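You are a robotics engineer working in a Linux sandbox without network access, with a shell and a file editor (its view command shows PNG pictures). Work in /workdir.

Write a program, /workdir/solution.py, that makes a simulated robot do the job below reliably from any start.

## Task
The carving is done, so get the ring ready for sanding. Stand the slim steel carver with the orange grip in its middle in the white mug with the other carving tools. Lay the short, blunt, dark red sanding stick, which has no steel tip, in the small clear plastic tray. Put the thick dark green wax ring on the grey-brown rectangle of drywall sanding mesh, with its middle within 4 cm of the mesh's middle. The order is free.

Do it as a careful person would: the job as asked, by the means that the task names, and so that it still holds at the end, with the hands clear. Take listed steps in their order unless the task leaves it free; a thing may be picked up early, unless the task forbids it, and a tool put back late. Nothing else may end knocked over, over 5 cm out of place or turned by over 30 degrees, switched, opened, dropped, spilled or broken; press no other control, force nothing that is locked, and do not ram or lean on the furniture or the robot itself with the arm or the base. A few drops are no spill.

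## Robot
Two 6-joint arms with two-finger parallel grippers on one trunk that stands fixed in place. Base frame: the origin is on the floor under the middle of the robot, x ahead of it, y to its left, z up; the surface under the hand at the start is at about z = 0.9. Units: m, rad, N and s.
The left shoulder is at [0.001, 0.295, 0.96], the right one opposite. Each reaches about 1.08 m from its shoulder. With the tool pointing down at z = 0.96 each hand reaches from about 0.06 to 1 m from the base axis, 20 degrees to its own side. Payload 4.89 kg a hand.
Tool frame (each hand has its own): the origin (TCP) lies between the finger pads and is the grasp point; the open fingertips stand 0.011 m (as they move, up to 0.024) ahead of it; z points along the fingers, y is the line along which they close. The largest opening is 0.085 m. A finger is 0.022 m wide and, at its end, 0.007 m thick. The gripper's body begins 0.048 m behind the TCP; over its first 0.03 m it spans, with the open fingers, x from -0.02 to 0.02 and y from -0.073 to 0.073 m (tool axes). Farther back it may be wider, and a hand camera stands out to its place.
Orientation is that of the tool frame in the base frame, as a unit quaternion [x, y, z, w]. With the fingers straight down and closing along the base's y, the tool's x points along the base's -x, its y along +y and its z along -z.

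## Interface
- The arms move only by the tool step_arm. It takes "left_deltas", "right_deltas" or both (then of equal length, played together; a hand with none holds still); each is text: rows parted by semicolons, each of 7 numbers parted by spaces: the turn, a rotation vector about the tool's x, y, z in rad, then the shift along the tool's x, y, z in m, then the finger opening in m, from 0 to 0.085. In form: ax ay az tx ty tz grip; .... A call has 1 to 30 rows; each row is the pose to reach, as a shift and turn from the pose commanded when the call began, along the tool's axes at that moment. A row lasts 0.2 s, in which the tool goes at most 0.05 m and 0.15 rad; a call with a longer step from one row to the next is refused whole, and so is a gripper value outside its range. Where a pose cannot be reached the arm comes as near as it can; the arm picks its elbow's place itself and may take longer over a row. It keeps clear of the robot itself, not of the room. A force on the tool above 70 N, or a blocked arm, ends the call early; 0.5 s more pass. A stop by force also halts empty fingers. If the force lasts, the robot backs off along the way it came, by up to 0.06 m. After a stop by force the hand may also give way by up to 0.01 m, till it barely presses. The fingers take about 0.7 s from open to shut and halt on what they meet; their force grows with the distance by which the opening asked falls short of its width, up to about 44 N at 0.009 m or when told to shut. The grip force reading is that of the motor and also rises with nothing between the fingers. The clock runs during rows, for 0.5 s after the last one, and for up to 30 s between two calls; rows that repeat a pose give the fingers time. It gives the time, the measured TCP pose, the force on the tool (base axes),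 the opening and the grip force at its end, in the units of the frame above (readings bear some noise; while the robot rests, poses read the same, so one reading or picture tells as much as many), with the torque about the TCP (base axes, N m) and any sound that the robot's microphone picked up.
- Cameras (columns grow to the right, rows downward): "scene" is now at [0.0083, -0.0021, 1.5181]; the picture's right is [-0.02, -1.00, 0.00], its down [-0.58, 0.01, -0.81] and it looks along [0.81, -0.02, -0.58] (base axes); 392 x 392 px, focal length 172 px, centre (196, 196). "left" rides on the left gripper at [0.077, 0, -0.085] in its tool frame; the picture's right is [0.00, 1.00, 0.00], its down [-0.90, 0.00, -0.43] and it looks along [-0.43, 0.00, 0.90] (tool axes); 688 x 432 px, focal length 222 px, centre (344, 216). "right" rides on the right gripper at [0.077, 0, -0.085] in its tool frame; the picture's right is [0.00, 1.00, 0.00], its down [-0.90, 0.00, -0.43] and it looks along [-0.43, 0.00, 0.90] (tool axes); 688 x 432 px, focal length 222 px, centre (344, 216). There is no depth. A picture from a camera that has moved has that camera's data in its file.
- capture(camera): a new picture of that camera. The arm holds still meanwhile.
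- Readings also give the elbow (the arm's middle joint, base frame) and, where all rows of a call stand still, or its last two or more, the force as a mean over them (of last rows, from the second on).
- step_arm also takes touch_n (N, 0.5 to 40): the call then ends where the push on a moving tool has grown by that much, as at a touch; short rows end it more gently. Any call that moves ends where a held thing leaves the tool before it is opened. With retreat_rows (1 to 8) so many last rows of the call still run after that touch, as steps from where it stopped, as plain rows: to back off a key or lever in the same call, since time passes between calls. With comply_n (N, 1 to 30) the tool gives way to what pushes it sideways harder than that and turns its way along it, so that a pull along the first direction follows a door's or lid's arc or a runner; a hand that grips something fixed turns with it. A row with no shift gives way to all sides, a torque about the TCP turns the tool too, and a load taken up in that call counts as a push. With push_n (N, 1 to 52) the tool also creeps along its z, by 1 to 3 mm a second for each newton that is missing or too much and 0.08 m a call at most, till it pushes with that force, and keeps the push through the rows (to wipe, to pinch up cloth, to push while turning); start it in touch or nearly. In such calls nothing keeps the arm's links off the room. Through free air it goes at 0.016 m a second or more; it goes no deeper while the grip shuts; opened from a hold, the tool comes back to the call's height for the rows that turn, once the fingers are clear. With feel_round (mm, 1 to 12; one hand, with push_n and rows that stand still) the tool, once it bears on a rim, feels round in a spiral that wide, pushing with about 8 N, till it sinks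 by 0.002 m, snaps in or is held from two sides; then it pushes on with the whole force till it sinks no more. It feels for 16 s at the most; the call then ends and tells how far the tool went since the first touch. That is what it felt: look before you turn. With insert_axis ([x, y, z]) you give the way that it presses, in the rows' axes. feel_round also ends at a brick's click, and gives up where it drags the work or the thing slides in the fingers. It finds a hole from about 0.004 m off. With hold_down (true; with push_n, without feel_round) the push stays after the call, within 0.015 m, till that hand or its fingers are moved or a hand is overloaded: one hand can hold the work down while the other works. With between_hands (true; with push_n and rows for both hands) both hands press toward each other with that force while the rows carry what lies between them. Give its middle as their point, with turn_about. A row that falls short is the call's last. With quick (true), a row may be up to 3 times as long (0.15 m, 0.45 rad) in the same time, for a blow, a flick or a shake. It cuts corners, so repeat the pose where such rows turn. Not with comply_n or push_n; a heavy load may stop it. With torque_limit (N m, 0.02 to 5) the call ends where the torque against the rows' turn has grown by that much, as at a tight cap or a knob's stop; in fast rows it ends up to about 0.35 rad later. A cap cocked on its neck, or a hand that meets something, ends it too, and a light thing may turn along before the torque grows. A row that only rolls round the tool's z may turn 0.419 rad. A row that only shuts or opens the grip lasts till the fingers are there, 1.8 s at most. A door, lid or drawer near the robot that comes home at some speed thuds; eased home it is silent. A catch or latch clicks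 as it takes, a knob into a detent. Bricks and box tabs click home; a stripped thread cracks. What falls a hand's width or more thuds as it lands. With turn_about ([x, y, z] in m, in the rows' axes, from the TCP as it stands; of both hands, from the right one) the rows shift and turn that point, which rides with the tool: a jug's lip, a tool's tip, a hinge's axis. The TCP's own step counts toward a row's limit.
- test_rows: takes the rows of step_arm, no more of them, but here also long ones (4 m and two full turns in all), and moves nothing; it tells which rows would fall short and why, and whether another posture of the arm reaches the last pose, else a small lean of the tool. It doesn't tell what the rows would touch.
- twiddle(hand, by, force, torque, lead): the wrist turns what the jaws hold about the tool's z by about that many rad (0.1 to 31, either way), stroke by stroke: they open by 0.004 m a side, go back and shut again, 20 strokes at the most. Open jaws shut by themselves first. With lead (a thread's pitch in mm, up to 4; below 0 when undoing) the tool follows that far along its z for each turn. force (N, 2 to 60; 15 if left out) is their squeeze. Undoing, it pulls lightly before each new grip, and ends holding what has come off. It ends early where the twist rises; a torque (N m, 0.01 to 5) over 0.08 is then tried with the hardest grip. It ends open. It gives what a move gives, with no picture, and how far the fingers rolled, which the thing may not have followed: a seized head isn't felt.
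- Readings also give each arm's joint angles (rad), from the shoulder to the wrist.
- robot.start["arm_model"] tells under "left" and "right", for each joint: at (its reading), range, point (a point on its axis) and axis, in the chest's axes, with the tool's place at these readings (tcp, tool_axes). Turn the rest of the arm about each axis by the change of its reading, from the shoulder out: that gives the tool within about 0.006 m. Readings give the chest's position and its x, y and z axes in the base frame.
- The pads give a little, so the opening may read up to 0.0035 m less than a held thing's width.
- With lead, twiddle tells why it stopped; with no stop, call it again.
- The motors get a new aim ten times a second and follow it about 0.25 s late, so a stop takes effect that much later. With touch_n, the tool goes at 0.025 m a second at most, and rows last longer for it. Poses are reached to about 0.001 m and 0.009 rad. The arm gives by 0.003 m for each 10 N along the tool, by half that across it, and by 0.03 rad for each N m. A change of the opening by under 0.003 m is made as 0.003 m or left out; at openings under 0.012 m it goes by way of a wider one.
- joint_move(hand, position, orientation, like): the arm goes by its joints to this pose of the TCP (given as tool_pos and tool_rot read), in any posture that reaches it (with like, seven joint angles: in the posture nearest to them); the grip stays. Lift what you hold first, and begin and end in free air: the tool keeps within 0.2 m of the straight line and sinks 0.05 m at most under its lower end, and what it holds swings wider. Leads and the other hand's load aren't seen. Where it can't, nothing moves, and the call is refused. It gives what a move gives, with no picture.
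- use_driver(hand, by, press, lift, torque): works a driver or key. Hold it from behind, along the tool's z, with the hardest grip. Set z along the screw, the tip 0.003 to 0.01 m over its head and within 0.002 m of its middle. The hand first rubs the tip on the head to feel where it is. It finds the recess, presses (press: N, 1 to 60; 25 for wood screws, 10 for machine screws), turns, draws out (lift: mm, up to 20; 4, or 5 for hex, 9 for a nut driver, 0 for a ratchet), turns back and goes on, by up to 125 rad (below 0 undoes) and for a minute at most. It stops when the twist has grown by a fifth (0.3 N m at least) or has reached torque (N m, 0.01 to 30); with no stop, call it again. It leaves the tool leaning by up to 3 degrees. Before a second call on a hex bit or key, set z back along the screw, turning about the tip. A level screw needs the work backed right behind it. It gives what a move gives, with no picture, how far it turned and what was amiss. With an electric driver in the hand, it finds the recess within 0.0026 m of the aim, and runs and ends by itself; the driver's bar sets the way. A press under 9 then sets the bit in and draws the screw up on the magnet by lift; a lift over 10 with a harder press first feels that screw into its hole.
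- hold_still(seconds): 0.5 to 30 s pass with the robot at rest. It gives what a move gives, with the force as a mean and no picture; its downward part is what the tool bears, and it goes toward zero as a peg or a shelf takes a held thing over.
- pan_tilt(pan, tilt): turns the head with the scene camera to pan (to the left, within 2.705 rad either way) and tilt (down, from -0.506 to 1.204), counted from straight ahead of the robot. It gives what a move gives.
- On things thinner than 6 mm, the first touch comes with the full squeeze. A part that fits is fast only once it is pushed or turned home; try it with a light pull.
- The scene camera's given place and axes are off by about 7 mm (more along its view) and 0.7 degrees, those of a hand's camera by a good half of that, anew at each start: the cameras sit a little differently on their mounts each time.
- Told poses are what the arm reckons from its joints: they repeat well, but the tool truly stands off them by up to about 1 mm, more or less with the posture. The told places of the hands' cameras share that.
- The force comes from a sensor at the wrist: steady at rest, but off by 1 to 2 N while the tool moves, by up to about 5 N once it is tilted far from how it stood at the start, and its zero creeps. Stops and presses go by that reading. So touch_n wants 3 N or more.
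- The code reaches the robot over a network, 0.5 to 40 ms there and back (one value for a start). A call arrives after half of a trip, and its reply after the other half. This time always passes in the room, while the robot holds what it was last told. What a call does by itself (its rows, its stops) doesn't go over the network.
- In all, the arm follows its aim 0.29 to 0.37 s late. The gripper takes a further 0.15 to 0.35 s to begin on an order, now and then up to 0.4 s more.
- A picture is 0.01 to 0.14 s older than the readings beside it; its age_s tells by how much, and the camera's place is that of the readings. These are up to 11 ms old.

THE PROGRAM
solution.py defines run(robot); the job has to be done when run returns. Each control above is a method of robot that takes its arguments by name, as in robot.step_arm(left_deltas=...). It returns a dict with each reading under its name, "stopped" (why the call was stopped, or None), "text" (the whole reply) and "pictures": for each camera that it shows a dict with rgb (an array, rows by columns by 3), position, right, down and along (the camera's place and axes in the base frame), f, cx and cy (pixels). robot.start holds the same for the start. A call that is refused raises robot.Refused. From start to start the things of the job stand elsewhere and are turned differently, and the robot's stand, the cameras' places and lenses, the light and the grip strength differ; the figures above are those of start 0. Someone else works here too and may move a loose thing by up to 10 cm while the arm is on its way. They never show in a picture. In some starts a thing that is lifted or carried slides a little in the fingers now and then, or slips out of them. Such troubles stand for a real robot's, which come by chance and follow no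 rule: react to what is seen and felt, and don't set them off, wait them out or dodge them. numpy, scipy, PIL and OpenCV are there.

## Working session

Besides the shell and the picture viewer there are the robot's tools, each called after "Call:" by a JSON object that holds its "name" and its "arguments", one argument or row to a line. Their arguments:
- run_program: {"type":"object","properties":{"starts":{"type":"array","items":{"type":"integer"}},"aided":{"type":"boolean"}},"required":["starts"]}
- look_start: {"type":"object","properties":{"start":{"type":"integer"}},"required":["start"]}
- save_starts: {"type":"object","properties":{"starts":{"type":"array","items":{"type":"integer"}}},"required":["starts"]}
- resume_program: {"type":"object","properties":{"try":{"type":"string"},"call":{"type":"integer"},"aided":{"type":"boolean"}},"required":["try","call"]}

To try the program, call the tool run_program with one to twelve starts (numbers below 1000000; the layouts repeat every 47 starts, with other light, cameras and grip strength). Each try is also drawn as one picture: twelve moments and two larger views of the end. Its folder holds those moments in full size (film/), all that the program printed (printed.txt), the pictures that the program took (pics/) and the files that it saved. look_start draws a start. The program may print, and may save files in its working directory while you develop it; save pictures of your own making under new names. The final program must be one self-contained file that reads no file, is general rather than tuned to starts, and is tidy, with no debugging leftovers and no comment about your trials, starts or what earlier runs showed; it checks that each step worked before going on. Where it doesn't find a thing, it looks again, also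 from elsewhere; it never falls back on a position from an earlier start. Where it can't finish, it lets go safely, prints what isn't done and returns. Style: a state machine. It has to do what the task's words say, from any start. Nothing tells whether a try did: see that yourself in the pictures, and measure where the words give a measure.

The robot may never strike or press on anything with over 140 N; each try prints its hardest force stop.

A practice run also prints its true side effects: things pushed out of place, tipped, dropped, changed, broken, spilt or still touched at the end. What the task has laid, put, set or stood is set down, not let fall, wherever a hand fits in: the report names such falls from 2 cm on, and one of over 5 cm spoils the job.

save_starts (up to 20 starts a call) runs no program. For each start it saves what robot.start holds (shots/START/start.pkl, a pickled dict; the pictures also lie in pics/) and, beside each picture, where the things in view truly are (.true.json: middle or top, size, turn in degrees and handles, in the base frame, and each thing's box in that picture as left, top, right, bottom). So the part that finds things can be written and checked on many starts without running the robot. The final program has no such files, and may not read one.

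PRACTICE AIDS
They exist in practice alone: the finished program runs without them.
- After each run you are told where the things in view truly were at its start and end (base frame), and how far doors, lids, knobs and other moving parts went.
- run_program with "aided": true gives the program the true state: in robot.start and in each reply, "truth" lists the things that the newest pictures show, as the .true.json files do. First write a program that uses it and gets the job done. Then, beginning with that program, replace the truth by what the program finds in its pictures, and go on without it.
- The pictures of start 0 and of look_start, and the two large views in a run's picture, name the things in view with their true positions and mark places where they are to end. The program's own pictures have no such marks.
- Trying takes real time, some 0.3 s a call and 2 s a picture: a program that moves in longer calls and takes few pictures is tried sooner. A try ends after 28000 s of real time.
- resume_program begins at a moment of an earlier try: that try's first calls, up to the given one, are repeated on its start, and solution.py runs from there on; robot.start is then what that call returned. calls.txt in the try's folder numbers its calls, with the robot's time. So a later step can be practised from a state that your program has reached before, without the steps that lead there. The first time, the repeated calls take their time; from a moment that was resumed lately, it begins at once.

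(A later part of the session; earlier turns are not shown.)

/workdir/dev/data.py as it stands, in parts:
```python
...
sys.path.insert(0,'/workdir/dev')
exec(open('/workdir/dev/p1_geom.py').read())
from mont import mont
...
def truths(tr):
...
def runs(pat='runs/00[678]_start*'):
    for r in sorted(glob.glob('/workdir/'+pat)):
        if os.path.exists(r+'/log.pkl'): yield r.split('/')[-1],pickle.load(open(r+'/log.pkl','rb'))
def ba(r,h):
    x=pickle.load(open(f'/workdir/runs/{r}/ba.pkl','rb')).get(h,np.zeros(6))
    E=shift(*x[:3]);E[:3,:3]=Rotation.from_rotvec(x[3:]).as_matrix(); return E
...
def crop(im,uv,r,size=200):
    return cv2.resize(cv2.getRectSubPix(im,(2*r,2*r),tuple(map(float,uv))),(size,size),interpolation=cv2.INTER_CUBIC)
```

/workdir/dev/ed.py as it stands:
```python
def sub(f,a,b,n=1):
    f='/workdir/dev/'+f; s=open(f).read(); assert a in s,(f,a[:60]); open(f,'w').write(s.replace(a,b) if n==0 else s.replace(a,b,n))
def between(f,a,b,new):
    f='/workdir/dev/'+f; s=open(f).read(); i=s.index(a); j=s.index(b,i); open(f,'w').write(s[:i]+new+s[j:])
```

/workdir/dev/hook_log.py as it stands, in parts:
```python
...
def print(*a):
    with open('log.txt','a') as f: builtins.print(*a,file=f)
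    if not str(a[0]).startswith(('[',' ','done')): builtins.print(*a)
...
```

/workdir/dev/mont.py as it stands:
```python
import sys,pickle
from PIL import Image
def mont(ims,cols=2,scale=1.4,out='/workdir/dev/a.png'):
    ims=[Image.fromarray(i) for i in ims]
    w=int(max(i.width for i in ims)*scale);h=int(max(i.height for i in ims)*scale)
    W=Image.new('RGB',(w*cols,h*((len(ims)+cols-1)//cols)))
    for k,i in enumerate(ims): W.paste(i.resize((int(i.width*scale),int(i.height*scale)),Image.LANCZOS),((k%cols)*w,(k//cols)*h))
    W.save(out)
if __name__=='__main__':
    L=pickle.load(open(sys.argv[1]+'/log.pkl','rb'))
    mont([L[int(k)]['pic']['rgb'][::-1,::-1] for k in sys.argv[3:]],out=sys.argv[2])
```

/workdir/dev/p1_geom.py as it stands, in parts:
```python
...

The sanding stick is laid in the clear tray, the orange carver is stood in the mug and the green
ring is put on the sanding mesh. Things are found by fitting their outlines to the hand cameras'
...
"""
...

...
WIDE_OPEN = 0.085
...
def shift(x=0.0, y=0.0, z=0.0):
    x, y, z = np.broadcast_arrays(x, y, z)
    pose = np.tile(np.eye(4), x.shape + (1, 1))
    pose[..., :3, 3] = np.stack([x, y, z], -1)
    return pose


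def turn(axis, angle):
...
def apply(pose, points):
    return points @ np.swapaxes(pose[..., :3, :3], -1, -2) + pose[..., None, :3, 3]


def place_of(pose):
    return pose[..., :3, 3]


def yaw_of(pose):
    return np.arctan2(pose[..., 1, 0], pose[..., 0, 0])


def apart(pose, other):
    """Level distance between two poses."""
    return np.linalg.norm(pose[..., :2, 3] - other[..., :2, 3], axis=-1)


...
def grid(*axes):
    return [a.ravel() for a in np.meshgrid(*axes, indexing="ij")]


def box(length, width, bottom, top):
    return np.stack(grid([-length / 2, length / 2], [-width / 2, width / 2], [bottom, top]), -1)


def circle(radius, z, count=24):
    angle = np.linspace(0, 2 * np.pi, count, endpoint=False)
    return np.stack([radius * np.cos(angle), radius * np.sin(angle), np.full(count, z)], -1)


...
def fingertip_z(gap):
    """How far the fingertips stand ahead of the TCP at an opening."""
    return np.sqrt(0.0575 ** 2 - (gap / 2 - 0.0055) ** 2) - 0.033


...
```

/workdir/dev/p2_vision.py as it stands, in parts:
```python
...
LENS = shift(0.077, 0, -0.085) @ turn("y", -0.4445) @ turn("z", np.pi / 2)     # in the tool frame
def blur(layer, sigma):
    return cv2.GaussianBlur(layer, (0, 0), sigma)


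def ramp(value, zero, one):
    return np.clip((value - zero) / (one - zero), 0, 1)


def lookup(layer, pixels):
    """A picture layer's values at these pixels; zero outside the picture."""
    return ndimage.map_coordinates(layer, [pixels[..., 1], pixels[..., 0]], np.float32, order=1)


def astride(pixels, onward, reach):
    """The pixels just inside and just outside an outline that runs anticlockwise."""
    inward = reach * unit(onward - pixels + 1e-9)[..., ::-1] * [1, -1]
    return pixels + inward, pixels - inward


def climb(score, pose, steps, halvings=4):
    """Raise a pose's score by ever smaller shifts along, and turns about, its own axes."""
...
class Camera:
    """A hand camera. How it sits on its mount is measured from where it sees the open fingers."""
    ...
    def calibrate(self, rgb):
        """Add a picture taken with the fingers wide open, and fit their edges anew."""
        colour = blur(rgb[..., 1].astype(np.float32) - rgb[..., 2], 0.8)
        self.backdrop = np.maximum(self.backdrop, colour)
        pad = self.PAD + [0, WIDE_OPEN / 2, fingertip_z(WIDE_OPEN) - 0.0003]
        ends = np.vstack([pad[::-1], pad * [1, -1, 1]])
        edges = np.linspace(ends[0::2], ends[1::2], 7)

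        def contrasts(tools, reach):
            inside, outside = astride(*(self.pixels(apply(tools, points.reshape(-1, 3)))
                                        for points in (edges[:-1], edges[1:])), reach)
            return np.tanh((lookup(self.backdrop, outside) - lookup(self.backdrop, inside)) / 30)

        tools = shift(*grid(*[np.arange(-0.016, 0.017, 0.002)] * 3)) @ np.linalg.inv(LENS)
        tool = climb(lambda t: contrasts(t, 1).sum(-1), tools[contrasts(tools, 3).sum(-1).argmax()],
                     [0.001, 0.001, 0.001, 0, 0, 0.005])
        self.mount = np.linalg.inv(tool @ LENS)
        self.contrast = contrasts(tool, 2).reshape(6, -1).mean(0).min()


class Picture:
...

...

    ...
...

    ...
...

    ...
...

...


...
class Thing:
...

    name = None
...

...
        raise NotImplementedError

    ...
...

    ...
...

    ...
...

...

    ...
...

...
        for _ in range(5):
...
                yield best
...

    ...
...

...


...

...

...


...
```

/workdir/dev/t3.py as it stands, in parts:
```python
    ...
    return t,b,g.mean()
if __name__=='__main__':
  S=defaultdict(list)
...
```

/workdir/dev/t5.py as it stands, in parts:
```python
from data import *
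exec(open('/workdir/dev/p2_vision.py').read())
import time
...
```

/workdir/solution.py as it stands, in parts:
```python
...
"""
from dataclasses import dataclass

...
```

```bash
cd /workdir/dev; cat >> p2_vision.py <<'EOF'


class Picture:
    """A picture as layers that tell how much redder, bluer and lighter than the bench it is."""

    def __init__(self, camera, data, gap, load=None):
        self.camera, self.gap, self.load = camera, gap, load
        self.told = shift(*data["position"])
        self.told[:3, :3] = np.column_stack([data["right"], data["down"], data["along"]])
        self.tool = self.told @ np.linalg.inv(LENS)
        red, green, blue = cv2.split(np.log(blur(data["rgb"].astype(np.float32), 0.7) + 4))
        red, blue = red - green, blue - green
        bench = (red + blue < -0.3) & (blue < red) & (red < 0.03) & (green > 4.3)
        self.red, self.blue, self.light = (
            layer - (np.median(layer[bench]) if bench.mean() > 0.01 else usual)
            for layer, usual in ((red, -0.1), (blue, -0.35), (green, 5.0)))

    @cached_property
    def pose(self):
        return self.told @ self.camera.mount

    def pixels(self, points):
        return self.camera.pixels((points - place_of(self.pose)) @ self.pose[:3, :3])

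    def read(self, layer, points):
        return lookup(layer, self.pixels(points))

    def cover(self, bodies, margin):
        """A layer that is one where any of the convex bodies is seen, and a margin round them."""
        mask = np.zeros(self.light.shape, np.float32)
        for points in bodies:
            hull = cv2.convexHull(np.clip(self.pixels(points), -3e4, 3e4).round().astype(np.int32))
            cv2.fillConvexPoly(mask, hull, 1)
        return cv2.dilate(mask, np.ones((2 * margin + 1,) * 2))

    @cached_property
    def past_hand(self):
        """A layer that is one where the hand is not in the way."""
        y, tip = self.gap / 2, fingertip_z(self.gap)
        pad = box(0.022, 0.0075, tip - 0.038, tip - 0.001) + [0, y + 0.00375, 0]
        back = box(0.014, 0.006, tip - 0.04, tip - 0.006) + [0, y + 0.011, 0]
        joint = box(0.028, 0.027, tip - 0.055, tip - 0.04) + [0, y + 0.016, 0]
        palm = box(0.046, 0.136, -0.1, -0.066 - 0.27 * self.gap)
        side = [pad, np.vstack([back, joint[joint[:, 1] < y + 0.01] + [0, 0.015, 0]]),
                np.vstack([joint, np.maximum(palm, [-1, 0.006, -1])])]
        bodies = [*side, *(body * [1, -1, 1] for body in side), box(0.05, 0.05, -0.1, -0.064)]
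        return 1 - self.cover([apply(self.tool, body) for body in bodies], 2)

    @cached_property
    def in_view(self):
        """A layer that is one where neither the hand nor its load is in the way."""
        if self.load is None:
            return self.past_hand
        return self.past_hand * (1 - self.cover([apply(self.tool, self.load)], 4))

    def near_colour(self, red, blue, slack):
        """A layer that is one within these ranges and fades to zero over the slack."""
        return np.prod([ramp(layer, low - slack, low) * ramp(layer, high + slack, high)
                        for layer, (low, high) in ((self.red, red), (self.blue, blue))], 0)


# -------------------------------------------------------------------------------------- things
# A thing's frame has its origin on the support under its middle, and x along its length.

class Thing:
    """A thing that is found by the outline of an upright block or, if round, cylinder."""

    name = None
    length = width = bottom = top = 0.0
    round = False
    least_score = 0.5

    def layers(self, picture):
        """Where the colour is the thing's, and a layer that steps up by one at its outline."""
        raise NotImplementedError

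    @property
    def outline(self):
        """Corners of the whole thing."""
        if self.round:
            return np.vstack([circle(self.width / 2, z) for z in (self.bottom, self.top)])
        return box(self.length, self.width, self.bottom, self.top)

    @property
    def face(self):
        """Points at which its colour shows."""
        return np.stack(grid(np.linspace(-0.38, 0.38, 5) * self.length,
                             [-0.25 * self.width, 0.25 * self.width],
                             (self.bottom + self.top) / 2), -1)

    @cached_property
    def rim(self):
        """Points round its foot, and the outward direction at each."""
        if self.round:
            return circle(self.width / 2, 0, 32), circle(1, 0, 32)
        sides = turn("z", np.arange(4) * np.pi / 2)
        points = apply(sides, np.linspace([1, -0.65, 0], [1, 0.65, 0], 8)).reshape(-1, 3)
        return points * [self.length / 2, self.width / 2, 0], np.repeat(sides[:, :3, 0], 8, 0)

    def contrasts(self, picture, layer, in_view, poses, reach):
        """The layer's step at each point of the outline, and whether that point is in view."""
        points, out = self.rim
        points, out = apply(poses, points), out @ np.swapaxes(poses[..., :3, :3], -1, -2)
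        up = poses[..., None, :3, 2]
        facing = ((place_of(picture.pose) - points) * out).sum(-1, keepdims=True) > 0
        points = points + np.where(facing, self.bottom, self.top) * up
        inside, outside = astride(picture.pixels(points),
                                  picture.pixels(points + 1e-3 * np.cross(up, out)), reach)
        return (np.tanh(lookup(layer, inside) - lookup(layer, outside)),
                lookup(in_view, inside) * lookup(in_view, outside))

    def fit(self, picture, layer, in_view, poses, reach):
        steps, seen = self.contrasts(picture, layer, in_view, poses, reach)
        return ((steps - 0.1) * seen).mean(-1)

    def score(self, picture, layers, in_view, pose):
        """How well outline and colour bear out a pose, from 0 to 1, and how much is in view."""
        steps, seen = self.contrasts(picture, layers[1], in_view, pose, 2)
        face = apply(pose, self.face)
        shown = picture.read(in_view, face)
        outline = (ramp(steps, 0.1, 0.5) * seen).sum() / (seen.sum() + 1e-6)
        colour = (picture.read(layers[0], face) * shown).sum() / (shown.sum() + 1e-6)
        return outline * ramp(colour, 0.1, 0.7), seen.mean()

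    def guesses(self, picture, layers, near, within):
        """The few poses on a grid round a place that fit best."""
        step = min(self.width / 4, 0.006)
        x, y = grid(*[np.arange(-within, within, step)] * 2)
        spots = np.column_stack([x, y, np.zeros_like(x)])[np.hypot(x, y) < within] + near
        colour = layers[0] * picture.in_view
        spots = spots[picture.read(colour, spots[:, None] + self.core).mean(-1) > 0.4]
        yaws = [0] if self.round else np.radians(np.arange(0, 180, 7.5))
        poses = (shift(*spots.T)[:, None] @ turn("z", yaws)).reshape(-1, 4, 4)
        poses = poses[picture.read(colour, apply(poses, self.face)).mean(-1) > 0.4]
        fits = np.concatenate([self.fit(picture, layers[1], picture.in_view, part, 3)
                               for part in np.array_split(poses, len(poses) // 4000 + 1)])
        for _ in range(5):
            if len(poses):
                best = poses[fits.argmax()]
                yield best
                others = apart(poses, best) > self.length / 3
                poses, fits = poses[others], fits[others]

    @property
    def core(self):
        return self.face if self.round else self.face.mean(0, keepdims=True)

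    def settle(self, picture, layers, pose, reaches):
        steps = [0.002, 0.002, 0, 0, 0, 0 if self.round else 0.004 / self.length]
        for reach in reaches:
            fit = partial(self.fit, picture, layers[1], picture.in_view, reach=reach)
            pose = climb(fit, pose, steps, halvings=3)
        return pose

    def find(self, picture, near, within):
        """The poses in which it is seen near a place, each with its score, the best first."""
        layers = self.layers(picture)
        sightings = []
        for guess in self.guesses(picture, layers, near, within):
            pose = self.settle(picture, layers, guess, (2.5, 1))
            score, seen = self.score(picture, layers, picture.in_view, pose)
            sightings.append((score * ramp(seen, 0.2, 0.8), pose))
        return sorted((s for s in sightings if s[0] > self.least_score), key=lambda s: -s[0])

    def confirm(self, picture, pose):
        """The pose as this picture shows it, if the thing is still about there; else None."""
        layers = self.layers(picture)
        found = self.settle(picture, layers, pose, (3, 1))
        score, seen = self.score(picture, layers, picture.in_view, found)
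        return (found if score > self.least_score and seen > 0.3 else None), score, seen


class Stick(Thing):
    name = "sanding stick"
    length, width, top = 0.074, 0.012, 0.016

    def layers(self, picture):
        colour = picture.near_colour((0.45, 0.75), (0.14, 0.33), 0.08)
        return colour * ramp(picture.light, -0.4, -0.65), picture.red / 0.5


class Carver(Thing):
    """Found by its grip."""

    name = "carver"
    length, width, bottom, top = 0.056, 0.0068, 0.002, 0.005
    outline = box(0.151, 0.007, 0, 0.007)

    def layers(self, picture):
        return picture.near_colour((0.42, 0.75), (-0.08, 0.07), 0.06), picture.red / 0.45


class Tray(Thing):
    name = "tray"
    length, width, top = 0.09, 0.06, 0.02

    def layers(self, picture):
        blue = blur(picture.blue, 0.7)
        bench = picture.near_colour((-0.08, 0.07), (-0.1, 0.1), 0.02)
        bench *= ramp(picture.light, -0.9, -0.7)
        around = blur(blue * bench, 30) / (blur(bench, 30) + 1e-6)
        colour = picture.near_colour((-0.04, 0.13), (0, 0.38), 0.03)
        colour *= ramp(blue - around, 0.0, 0.03) * ramp(picture.light, -0.9, -0.7)
        return colour, np.clip(blue - around, -0.04, 0.16) / 0.08


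class Mug(Thing):
    name = "mug"
    length, width, top = 0.08, 0.08, 0.096
    round = True
    face = circle(0.038, 0.096, 16)

    def layers(self, picture):
        colour = picture.near_colour((0.04, 0.16), (0.2, 0.4), 0.04)
        return colour * ramp(picture.light, -0.5, -0.2), picture.blue / 0.2


class Mesh(Thing):
    name = "mesh"
    length, width = 0.23, 0.093

    def layers(self, picture):
        colour = picture.near_colour((0.06, 0.17), (0.03, 0.25), 0.03)
        return (colour * ramp(picture.light, -1.1, -0.9),
                np.clip(blur(picture.red, 0.8), -0.05, 0.2) / 0.1)


class Ring(Thing):
    name = "ring"
    length, width, top = 0.0265, 0.0265, 0.012
    round = True
    face = circle(0.0112, 0.011, 12)

    def layers(self, picture):
        colour = picture.near_colour((-1.5, -0.2), (-0.3, 0.25), 0.15)
        return colour * ramp(picture.light, -0.6, -1.0), -np.exp(picture.light) / 0.4


STICK, CARVER, RING, TRAY, MUG, MESH = Stick(), Carver(), Ring(), Tray(), Mug(), Mesh()
EOF
python3 - <<'EOF'
from ed import *
sub('p1_geom.py','from dataclasses import dataclass','from functools import cached_property, partial')
sub('p2_vision.py','fingertip_z(WIDE_OPEN)]','fingertip_z(WIDE_OPEN) - 0.0003]')
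EOF
cat > vis.py <<'EOF'
from data import *
exec(open('/workdir/dev/p2_vision.py').read())
import time
THINGS={t.name:t for t in (STICK,CARVER,RING,TRAY,MUG,MESH)}
def cams(L):
    C={}
    for e in L:
        c=C.setdefault(e['cam'],Camera(e['pic']))
        if e['gap']>.084 and c.contrast<.6: c.calibrate(e['pic']['rgb'])
    return C
def pic(C,e):
    load=None if e['held'] is None else apply(e['held'],THINGS[e['name'].split(':')[1]].outline)
    p=Picture(C[e['cam']],e['pic'],e['gap'],load); p.rgb=e['pic']['rgb']; return p
def err(t,a,b):
    d=np.linalg.inv(b)@a
    return np.array([*(d[:2,3]*1000),0 if t.round else (np.degrees(yaw_of(d))+90)%180-90])
def draw(p,t,pose,im=None,col=(255,0,255),k=1):
    im=p.rgb.copy() if im is None else im
    h=cv2.convexHull(np.round(((p.pixels(apply(pose,t.outline))+.5)*k-.5)*16).astype('i4')); cv2.polylines(im,[h],True,col,1,cv2.LINE_AA,4); return im
EOF
cat > t6.py <<'EOF'
from vis import *
r,L=next(runs('runs/008_start14')); C=cams(L); ims=[]
for k in (5,12,9,20):
    p=pic(C,L[k]); im=p.rgb.copy(); im[...,0]=np.where(p.in_view>0,im[...,0],im[...,0]//2+110); ims.append(im[150:])
mont(ims,2,1.2,'/workdir/dev/a.png')
EOF
python3 t6.py
```

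```text
(no output)
```

View /workdir/dev/a.png

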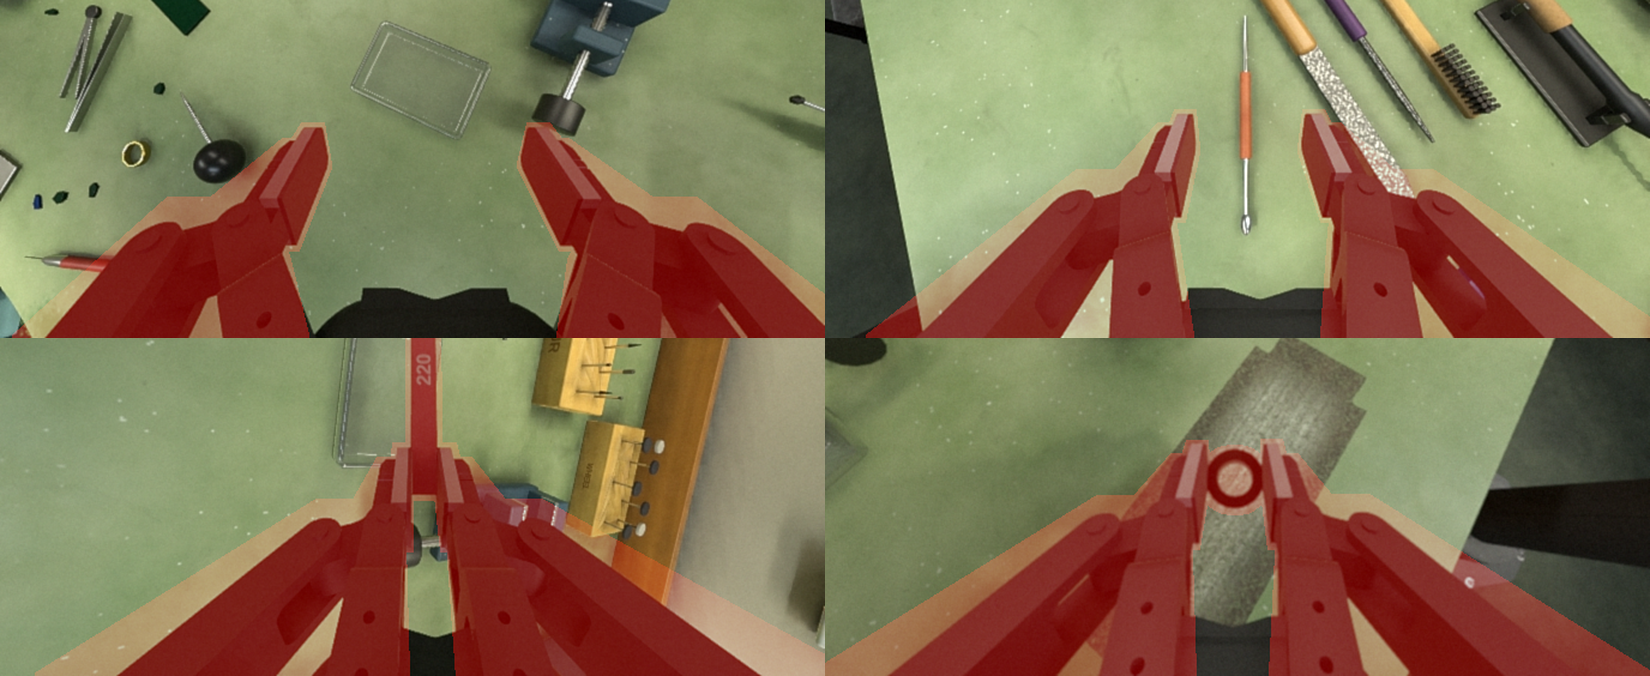

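```bash
cd /workdir/dev; python3 - <<'EOF'
from ed import *
sub('p2_vision.py','box(0.05, 0.05, -0.1, -0.064)','box(0.04, 0.075, -0.1, -0.056)')
EOF
cat > ev1.py <<'EOF'
"""Global search of each thing in the unladen pictures."""
from vis import *
from multiprocessing import Pool
names=sys.argv[2:] or list(THINGS)
def one(r):
    r,L=next(runs('runs/'+r)); C=cams(L); out=[]; K={}
    for e in L[::-1]: K.update(truths(e['truth']))
    for k,e in enumerate(L):
        now=truths(e['truth']); K.update(now)
        if e['gap']<.084 or C[e['cam']].contrast<.1: continue
        p=pic(C,e)
        for n in names:
            t=THINGS[n]
            if n not in K or (t is RING and e['cam']=='right'): continue
            z=K[n][2,3] if t is RING else .9
            t0=time.time(); S=t.find(p,np.array([*place_of(p.pose)[:2],z]),.5); dt=time.time()-t0
            seen=t.contrasts(p,p.red,p.in_view,K[n],2)[1].mean()
            hit=[(s,q) for s,q in S if apart(q,K[n])<.02]
            out.append(dict(r=r,k=k,n=n,dt=dt,seen=seen,d=apart(p.pose,K[n]),up=K[n][2,3]>.91,name=e['name'],score=hit[0][0] if hit else 0,err=err(t,hit[0][1],K[n]) if hit else None,false=[(round(float(s),2),tuple(np.round(place_of(q)[:2]-place_of(K['mug'])[:2],2).tolist())) for s,q in S if apart(q,K[n])>=.02]))
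    return out
if __name__=='__main__':
    R=sum(Pool(2).map(one,[r.split('/')[-1] for r in sorted(glob.glob('/workdir/runs/'+sys.argv[1]))]),[])
    for n in names:
        A=[a for a in R if a['n']==n]; print('==',n,'time',np.percentile([a['dt'] for a in A],[50,100]))
        for lo,hi in ((0,.12),(.12,.25),(.25,.45)):
            B=[a for a in A if lo<=a['d']<hi and a['seen']>.85 and not a['up']]; H=[a for a in B if a['score']]
            if H: E=np.array([a['err'] for a in H]); print(' ',hi,len(H),'/',len(B),'score',np.percentile([a['score'] for a in H],[0,10,50]),'err rms',np.sqrt((E**2).mean(0)),'max',np.abs(E).max(0),'miss',[(a['r'][2:].replace('start',''),a['k']) for a in B if not a['score']][:6])
        F=sorted([(f,a['r'][2:].replace('start',''),a['k']) for a in A for f in a['false'][:1]],reverse=True); print('  false',len(F),F[:8])
EOF
export OMP_NUM_THREADS=1; time python3 ev1.py '00[78]_start*'
```

```text
== sanding stick time [0.03 0.08]
  0.12 39 / 39 score [0.92 0.97 1.  ] err rms [1.2  1.13 0.53] max [2.82 2.7  1.16] miss []
  0.25 27 / 27 score [0.85 0.88 0.99] err rms [1.75 1.73 1.35] max [3.36 4.82 3.89] miss []
  0.45 27 / 27 score [0.55 0.71 0.88] err rms [3.41 3.84 2.42] max [ 7.09 12.21  8.1 ] miss []
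  false 53 [((0.69, (0.01, 0.09)), '8_43', 1), ((0.67, (0.01, 0.09)), '8_43', 3), ((0.65, (0.01, 0.09)), '8_43', 2), ((0.63, (-0.0, 0.35)), '7_14', 3), ((0.62, (-0.0, 0.35)), '8_14', 3), ((0.61, (0.07, 0.09)), '7_9', 10), ((0.6, (0.03, 0.38)), '7_23', 0), ((0.59, (0.31, 0.13)), '7_3', 28)]
== carver time [0.07 0.26]
  0.12 22 / 22 score [0.75 0.75 0.75] err rms [2.06 0.99 0.43] max [4.68 2.92 0.97] miss []
  0.25 11 / 11 score [0.84 1.   1.  ] err rms [1.46 1.55 0.86] max [3.27 3.25 1.42] miss []
  0.45 16 / 16 score [0.8  0.88 0.98] err rms [3.54 3.04 2.37] max [8.45 5.88 4.91] miss []
  false 32 [((0.92, (0.16, 0.66)), '7_12', 6), ((0.85, (0.17, 0.67)), '8_1', 6), ((0.81, (0.18, 0.67)), '8_1', 3), ((0.77, (-0.44, -0.01)), '7_12', 21), ((0.69, (0.08, 0.27)), '8_1', 0), ((0.67, (0.15, 0.27)), '7_3', 0), ((0.66, (0.18, 0.67)), '8_19', 17), ((0.66, (0.17, 0.42)), '8_39', 3)]
== ring time [0.04 0.09]
  0.12 49 / 59 score [0.65 0.97 1.  ] err rms [1.11 0.87 0.  ] max [4.32 2.07 0.  ] miss [('7_23', 23), ('7_23', 25), ('7_23', 26), ('7_23', 28), ('7_23', 29), ('7_23', 31)]
  0.25 5 / 5 score [0.71 0.75 0.91] err rms [1.2  0.99 0.  ] max [1.63 1.57 0.  ] miss []
  0.45 9 / 10 score [0.61 0.68 0.88] err rms [2.94 2.35 0.  ] max [5.78 4.53 0.  ] miss [('8_14', 0)]
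  false 15 [((0.76, (0.38, 0.32)), '7_28', 31), ((0.72, (0.34, 0.3)), '7_3', 29), ((0.58, (0.59, 0.68)), '7_24', 23), ((0.56, (-0.12, 0.32)), '8_5', 0), ((0.55, (0.61, 0.67)), '7_23', 32), ((0.55, (0.59, 0.68)), '7_28', 23), ((0.55, (0.36, 0.3)), '7_28', 25), ((0.55, (-0.11, 0.33)), '8_19', 0)]
== tray time [0.35 0.71]
  0.12 24 / 32 score [0.51 0.6  1.  ] err rms [1.1  3.07 0.61] max [2.36 8.93 1.86] miss [('7_12', 10), ('7_14', 10), ('8_1', 10), ('8_19', 5), ('8_19', 10), ('8_28', 10)]
  0.25 15 / 20 score [0.5  0.51 0.76] err rms [2.6  5.16 2.16] max [ 6.35 14.55  5.82] miss [('7_12', 15), ('8_1', 15), ('8_14', 15), ('8_5', 15), ('8_5', 21)]
  0.45 22 / 31 score [0.5  0.52 0.86] err rms [5.04 4.02 4.18] max [11.2  10.29 15.13] miss [('7_12', 21), ('7_3', 22), ('8_14', 21), ('8_19', 21), ('8_28', 15), ('8_28', 21)]
  false 177 [((1.0, (0.49, 0.48)), '7_23', 16), ((1.0, (0.48, 0.49)), '7_24', 22), ((1.0, (0.48, 0.48)), '7_23', 19), ((0.97, (0.49, 0.48)), '8_19', 16), ((0.96, (0.48, 0.48)), '7_23', 31), ((0.92, (0.49, 0.49)), '7_24', 16), ((0.92, (0.49, 0.48)), '8_28', 16), ((0.92, (0.49, 0.48)), '7_28', 16)]
== mug time [0.04 0.1 ]
  0.12 31 / 32 score [0.57 0.61 0.69] err rms [0.81 1.69 0.  ] max [1.52 4.03 0.  ] miss [('8_14', 15)]
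  0.25 12 / 16 score [0.52 0.56 0.63] err rms [1.47 2.44 0.  ] max [3.   4.94 0.  ] miss [('7_12', 5), ('7_28', 3), ('8_28', 3), ('8_5', 10)]
  0.45 5 / 7 score [0.52 0.52 0.53] err rms [4.89 1.75 0.  ] max [6.9  3.13 0.  ] miss [('7_28', 2), ('8_28', 2)]
  false 8 [((0.62, (0.41, 0.76)), '7_3', 0), ((0.62, (0.39, 0.77)), '7_28', 19), ((0.57, (0.33, 0.76)), '7_23', 19), ((0.56, (0.33, 0.73)), '8_14', 17), ((0.54, (0.35, 0.81)), '8_1', 0), ((0.54, (0.33, 0.76)), '8_5', 16), ((0.53, (0.3, 0.81)), '7_23', 0), ((0.52, (0.38, 0.77)), '7_24', 19)]
== mesh time [0.12 0.43]
  0.12 12 / 12 score [0.98 0.99 1.  ] err rms [1.   1.06 2.09] max [2.06 1.56 6.64] miss []
  0.25 33 / 35 score [0.94 0.99 1.  ] err rms [1.52 1.45 0.49] max [3.43 4.47 1.24] miss [('7_24', 15), ('7_28', 15)]
  0.45 2 / 2 score [1. 1. 1.] err rms [0.25 2.27 0.49] max [0.32 2.34 0.49] miss []
  false 70 [((0.82, (0.28, 0.56)), '7_24', 19), ((0.76, (0.28, 0.56)), '7_24', 20), ((0.75, (0.28, 0.56)), '7_24', 22), ((0.74, (0.08, -0.02)), '8_43', 2), ((0.72, (0.28, 0.56)), '7_24', 17), ((0.69, (0.28, 0.56)), '8_19', 17), ((0.68, (0.28, 0.56)), '7_28', 20), ((0.68, (0.28, 0.56)), '7_24', 23)]
real	1m13.179s
user	2m19.158s
sys	0m3.108s
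```

```bash
cd /workdir/dev; cat > t7.py <<'EOF'
from vis import *
import copy
from collections import defaultdict
S=defaultdict(list); ims=[]
for r,L in runs('runs/008*'):
    C=cams(L); row=[]
    for n,k in (('mug',4),('tray',5),('sanding stick',7),('carver',12),('ring',16),('mesh',21)):
        e=L[k]; p=pic(C,e); T=truths(e['truth'])[n]; t0=THINGS[n]; lay=t0.layers(p)
        def tr(l,w):
            t=type(t0)(); t.length,t.width=l,(l if t.round else w); q=t.settle(p,lay,T,(3,1)); return t.fit(p,lay[1],p.in_view,q,1),q,t
        l=max(t0.length+np.arange(-5,10,.5)*.001,key=lambda l:tr(l,t0.width)[0])
        w=l if t0.round else max(t0.width+np.arange(-3,3,.25)*.001,key=lambda w:tr(l,w)[0])
        _,q,t=tr(l,w); S[n].append([1000*l,1000*w,*err(t,q,T),e['pic']['age_s']])
        if r in('008_start14','008_start19','008_start5'):
            K=4; im=draw(p,t,q,cv2.resize(p.rgb,None,fx=K,fy=K,interpolation=cv2.INTER_CUBIC),k=K); uv=p.pixels(apply(q,t.outline))*K
            ims.append(crop(im,(uv.max(0)+uv.min(0))/2,int(np.ptp(uv,axis=0).max()*.6),280))
for n,v in S.items(): print(n);print(np.array(v).T)
mont(ims,6,1)
EOF
python3 t7.py
```

```text
mug
[[83.   83.5  83.5  82.5  83.   83.   83.   83.  ]
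 [83.   83.5  83.5  82.5  83.   83.   83.   83.  ]
 [-1.    0.75  0.    0.    0.    1.    0.    0.5 ]
 [-1.   -0.5   0.75  0.5  -1.75 -0.5   1.5  -0.25]
 [ 0.    0.    0.    0.    0.    0.    0.    0.  ]
 [ 0.04  0.11  0.02  0.03  0.04  0.08  0.06  0.02]]
tray
[[89.5  90.   90.   89.   89.5  89.   89.   89.5 ]
 [59.25 59.75 59.75 58.5  59.75 58.25 58.75 59.5 ]
 [-0.   -1.5  -1.   -0.76  0.75  0.01  1.26 -1.  ]
 [ 0.    0.75  0.75  0.25 -0.25 -2.5  -0.75 -0.  ]
 [-0.64 -0.32  0.32 -0.32  0.32 -0.32 -0.32  0.  ]
 [ 0.05  0.1   0.02  0.02  0.03  0.11  0.05  0.02]]
sanding stick
[[72.   72.5  70.5  72.5  69.5  72.   72.5  72.5 ]
 [11.   11.5  11.25 12.   11.25 10.75 12.   11.75]
 [ 0.25  1.5  -1.25 -0.5   0.5  -1.75  1.   -0.5 ]
 [-0.75 -0.75  1.   -0.75 -1.   -1.   -0.    0.75]
 [ 0.    0.4   0.    0.   -0.82 -0.4  -0.79 -0.4 ]
 [ 0.03  0.12  0.04  0.05  0.04  0.11  0.06  0.02]]
carver
[[60.5  60.   60.5  60.   60.5  60.5  60.5  60.5 ]
 [ 8.8   8.3   8.55  8.3   9.05  8.3   8.55  8.8 ]
 [-1.26 -1.75 -2.5  -1.5   1.    0.75  0.75 -0.5 ]
 [ 0.   -0.25 -1.   -0.5  -1.    1.25 -0.25 -0.25]
 [ 0.   -0.48 -0.47 -0.48  0.   -0.47 -0.47  0.  ]
 [ 0.03  0.09  0.04  0.03  0.02  0.11  0.03  0.02]]
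ring
[[26.   25.5  26.   25.5  25.5  26.   25.5  25.5 ]
 [26.   25.5  26.   25.5  25.5  26.   25.5  25.5 ]
 [-0.25  0.75 -1.75 -1.25 -0.25  0.25 -0.5  -0.5 ]
 [ 1.5  -0.25  0.25  0.25  0.    1.5  -0.25  0.25]
 [ 0.    0.    0.    0.    0.    0.    0.    0.  ]
 [ 0.04  0.09  0.03  0.03  0.03  0.11  0.05  0.05]]
mesh
[[229.   228.5  229.5  228.   228.   229.5  239.5  228.  ]
 [ 92.25  91.25  92.    91.25  91.25  91.75  92.    91.25]
 [  0.01  -0.75  -2.25  -1.52   0.51  -0.    -6.5    1.25]
 [  1.24  -1.25  -0.5    0.76  -0.74   0.5    0.25  -0.76]
 [  0.     0.25   0.12   0.75   0.75   0.37  -0.24   0.63]
 [  0.02   0.1    0.04   0.04   0.05   0.11   0.02   0.03]]
```

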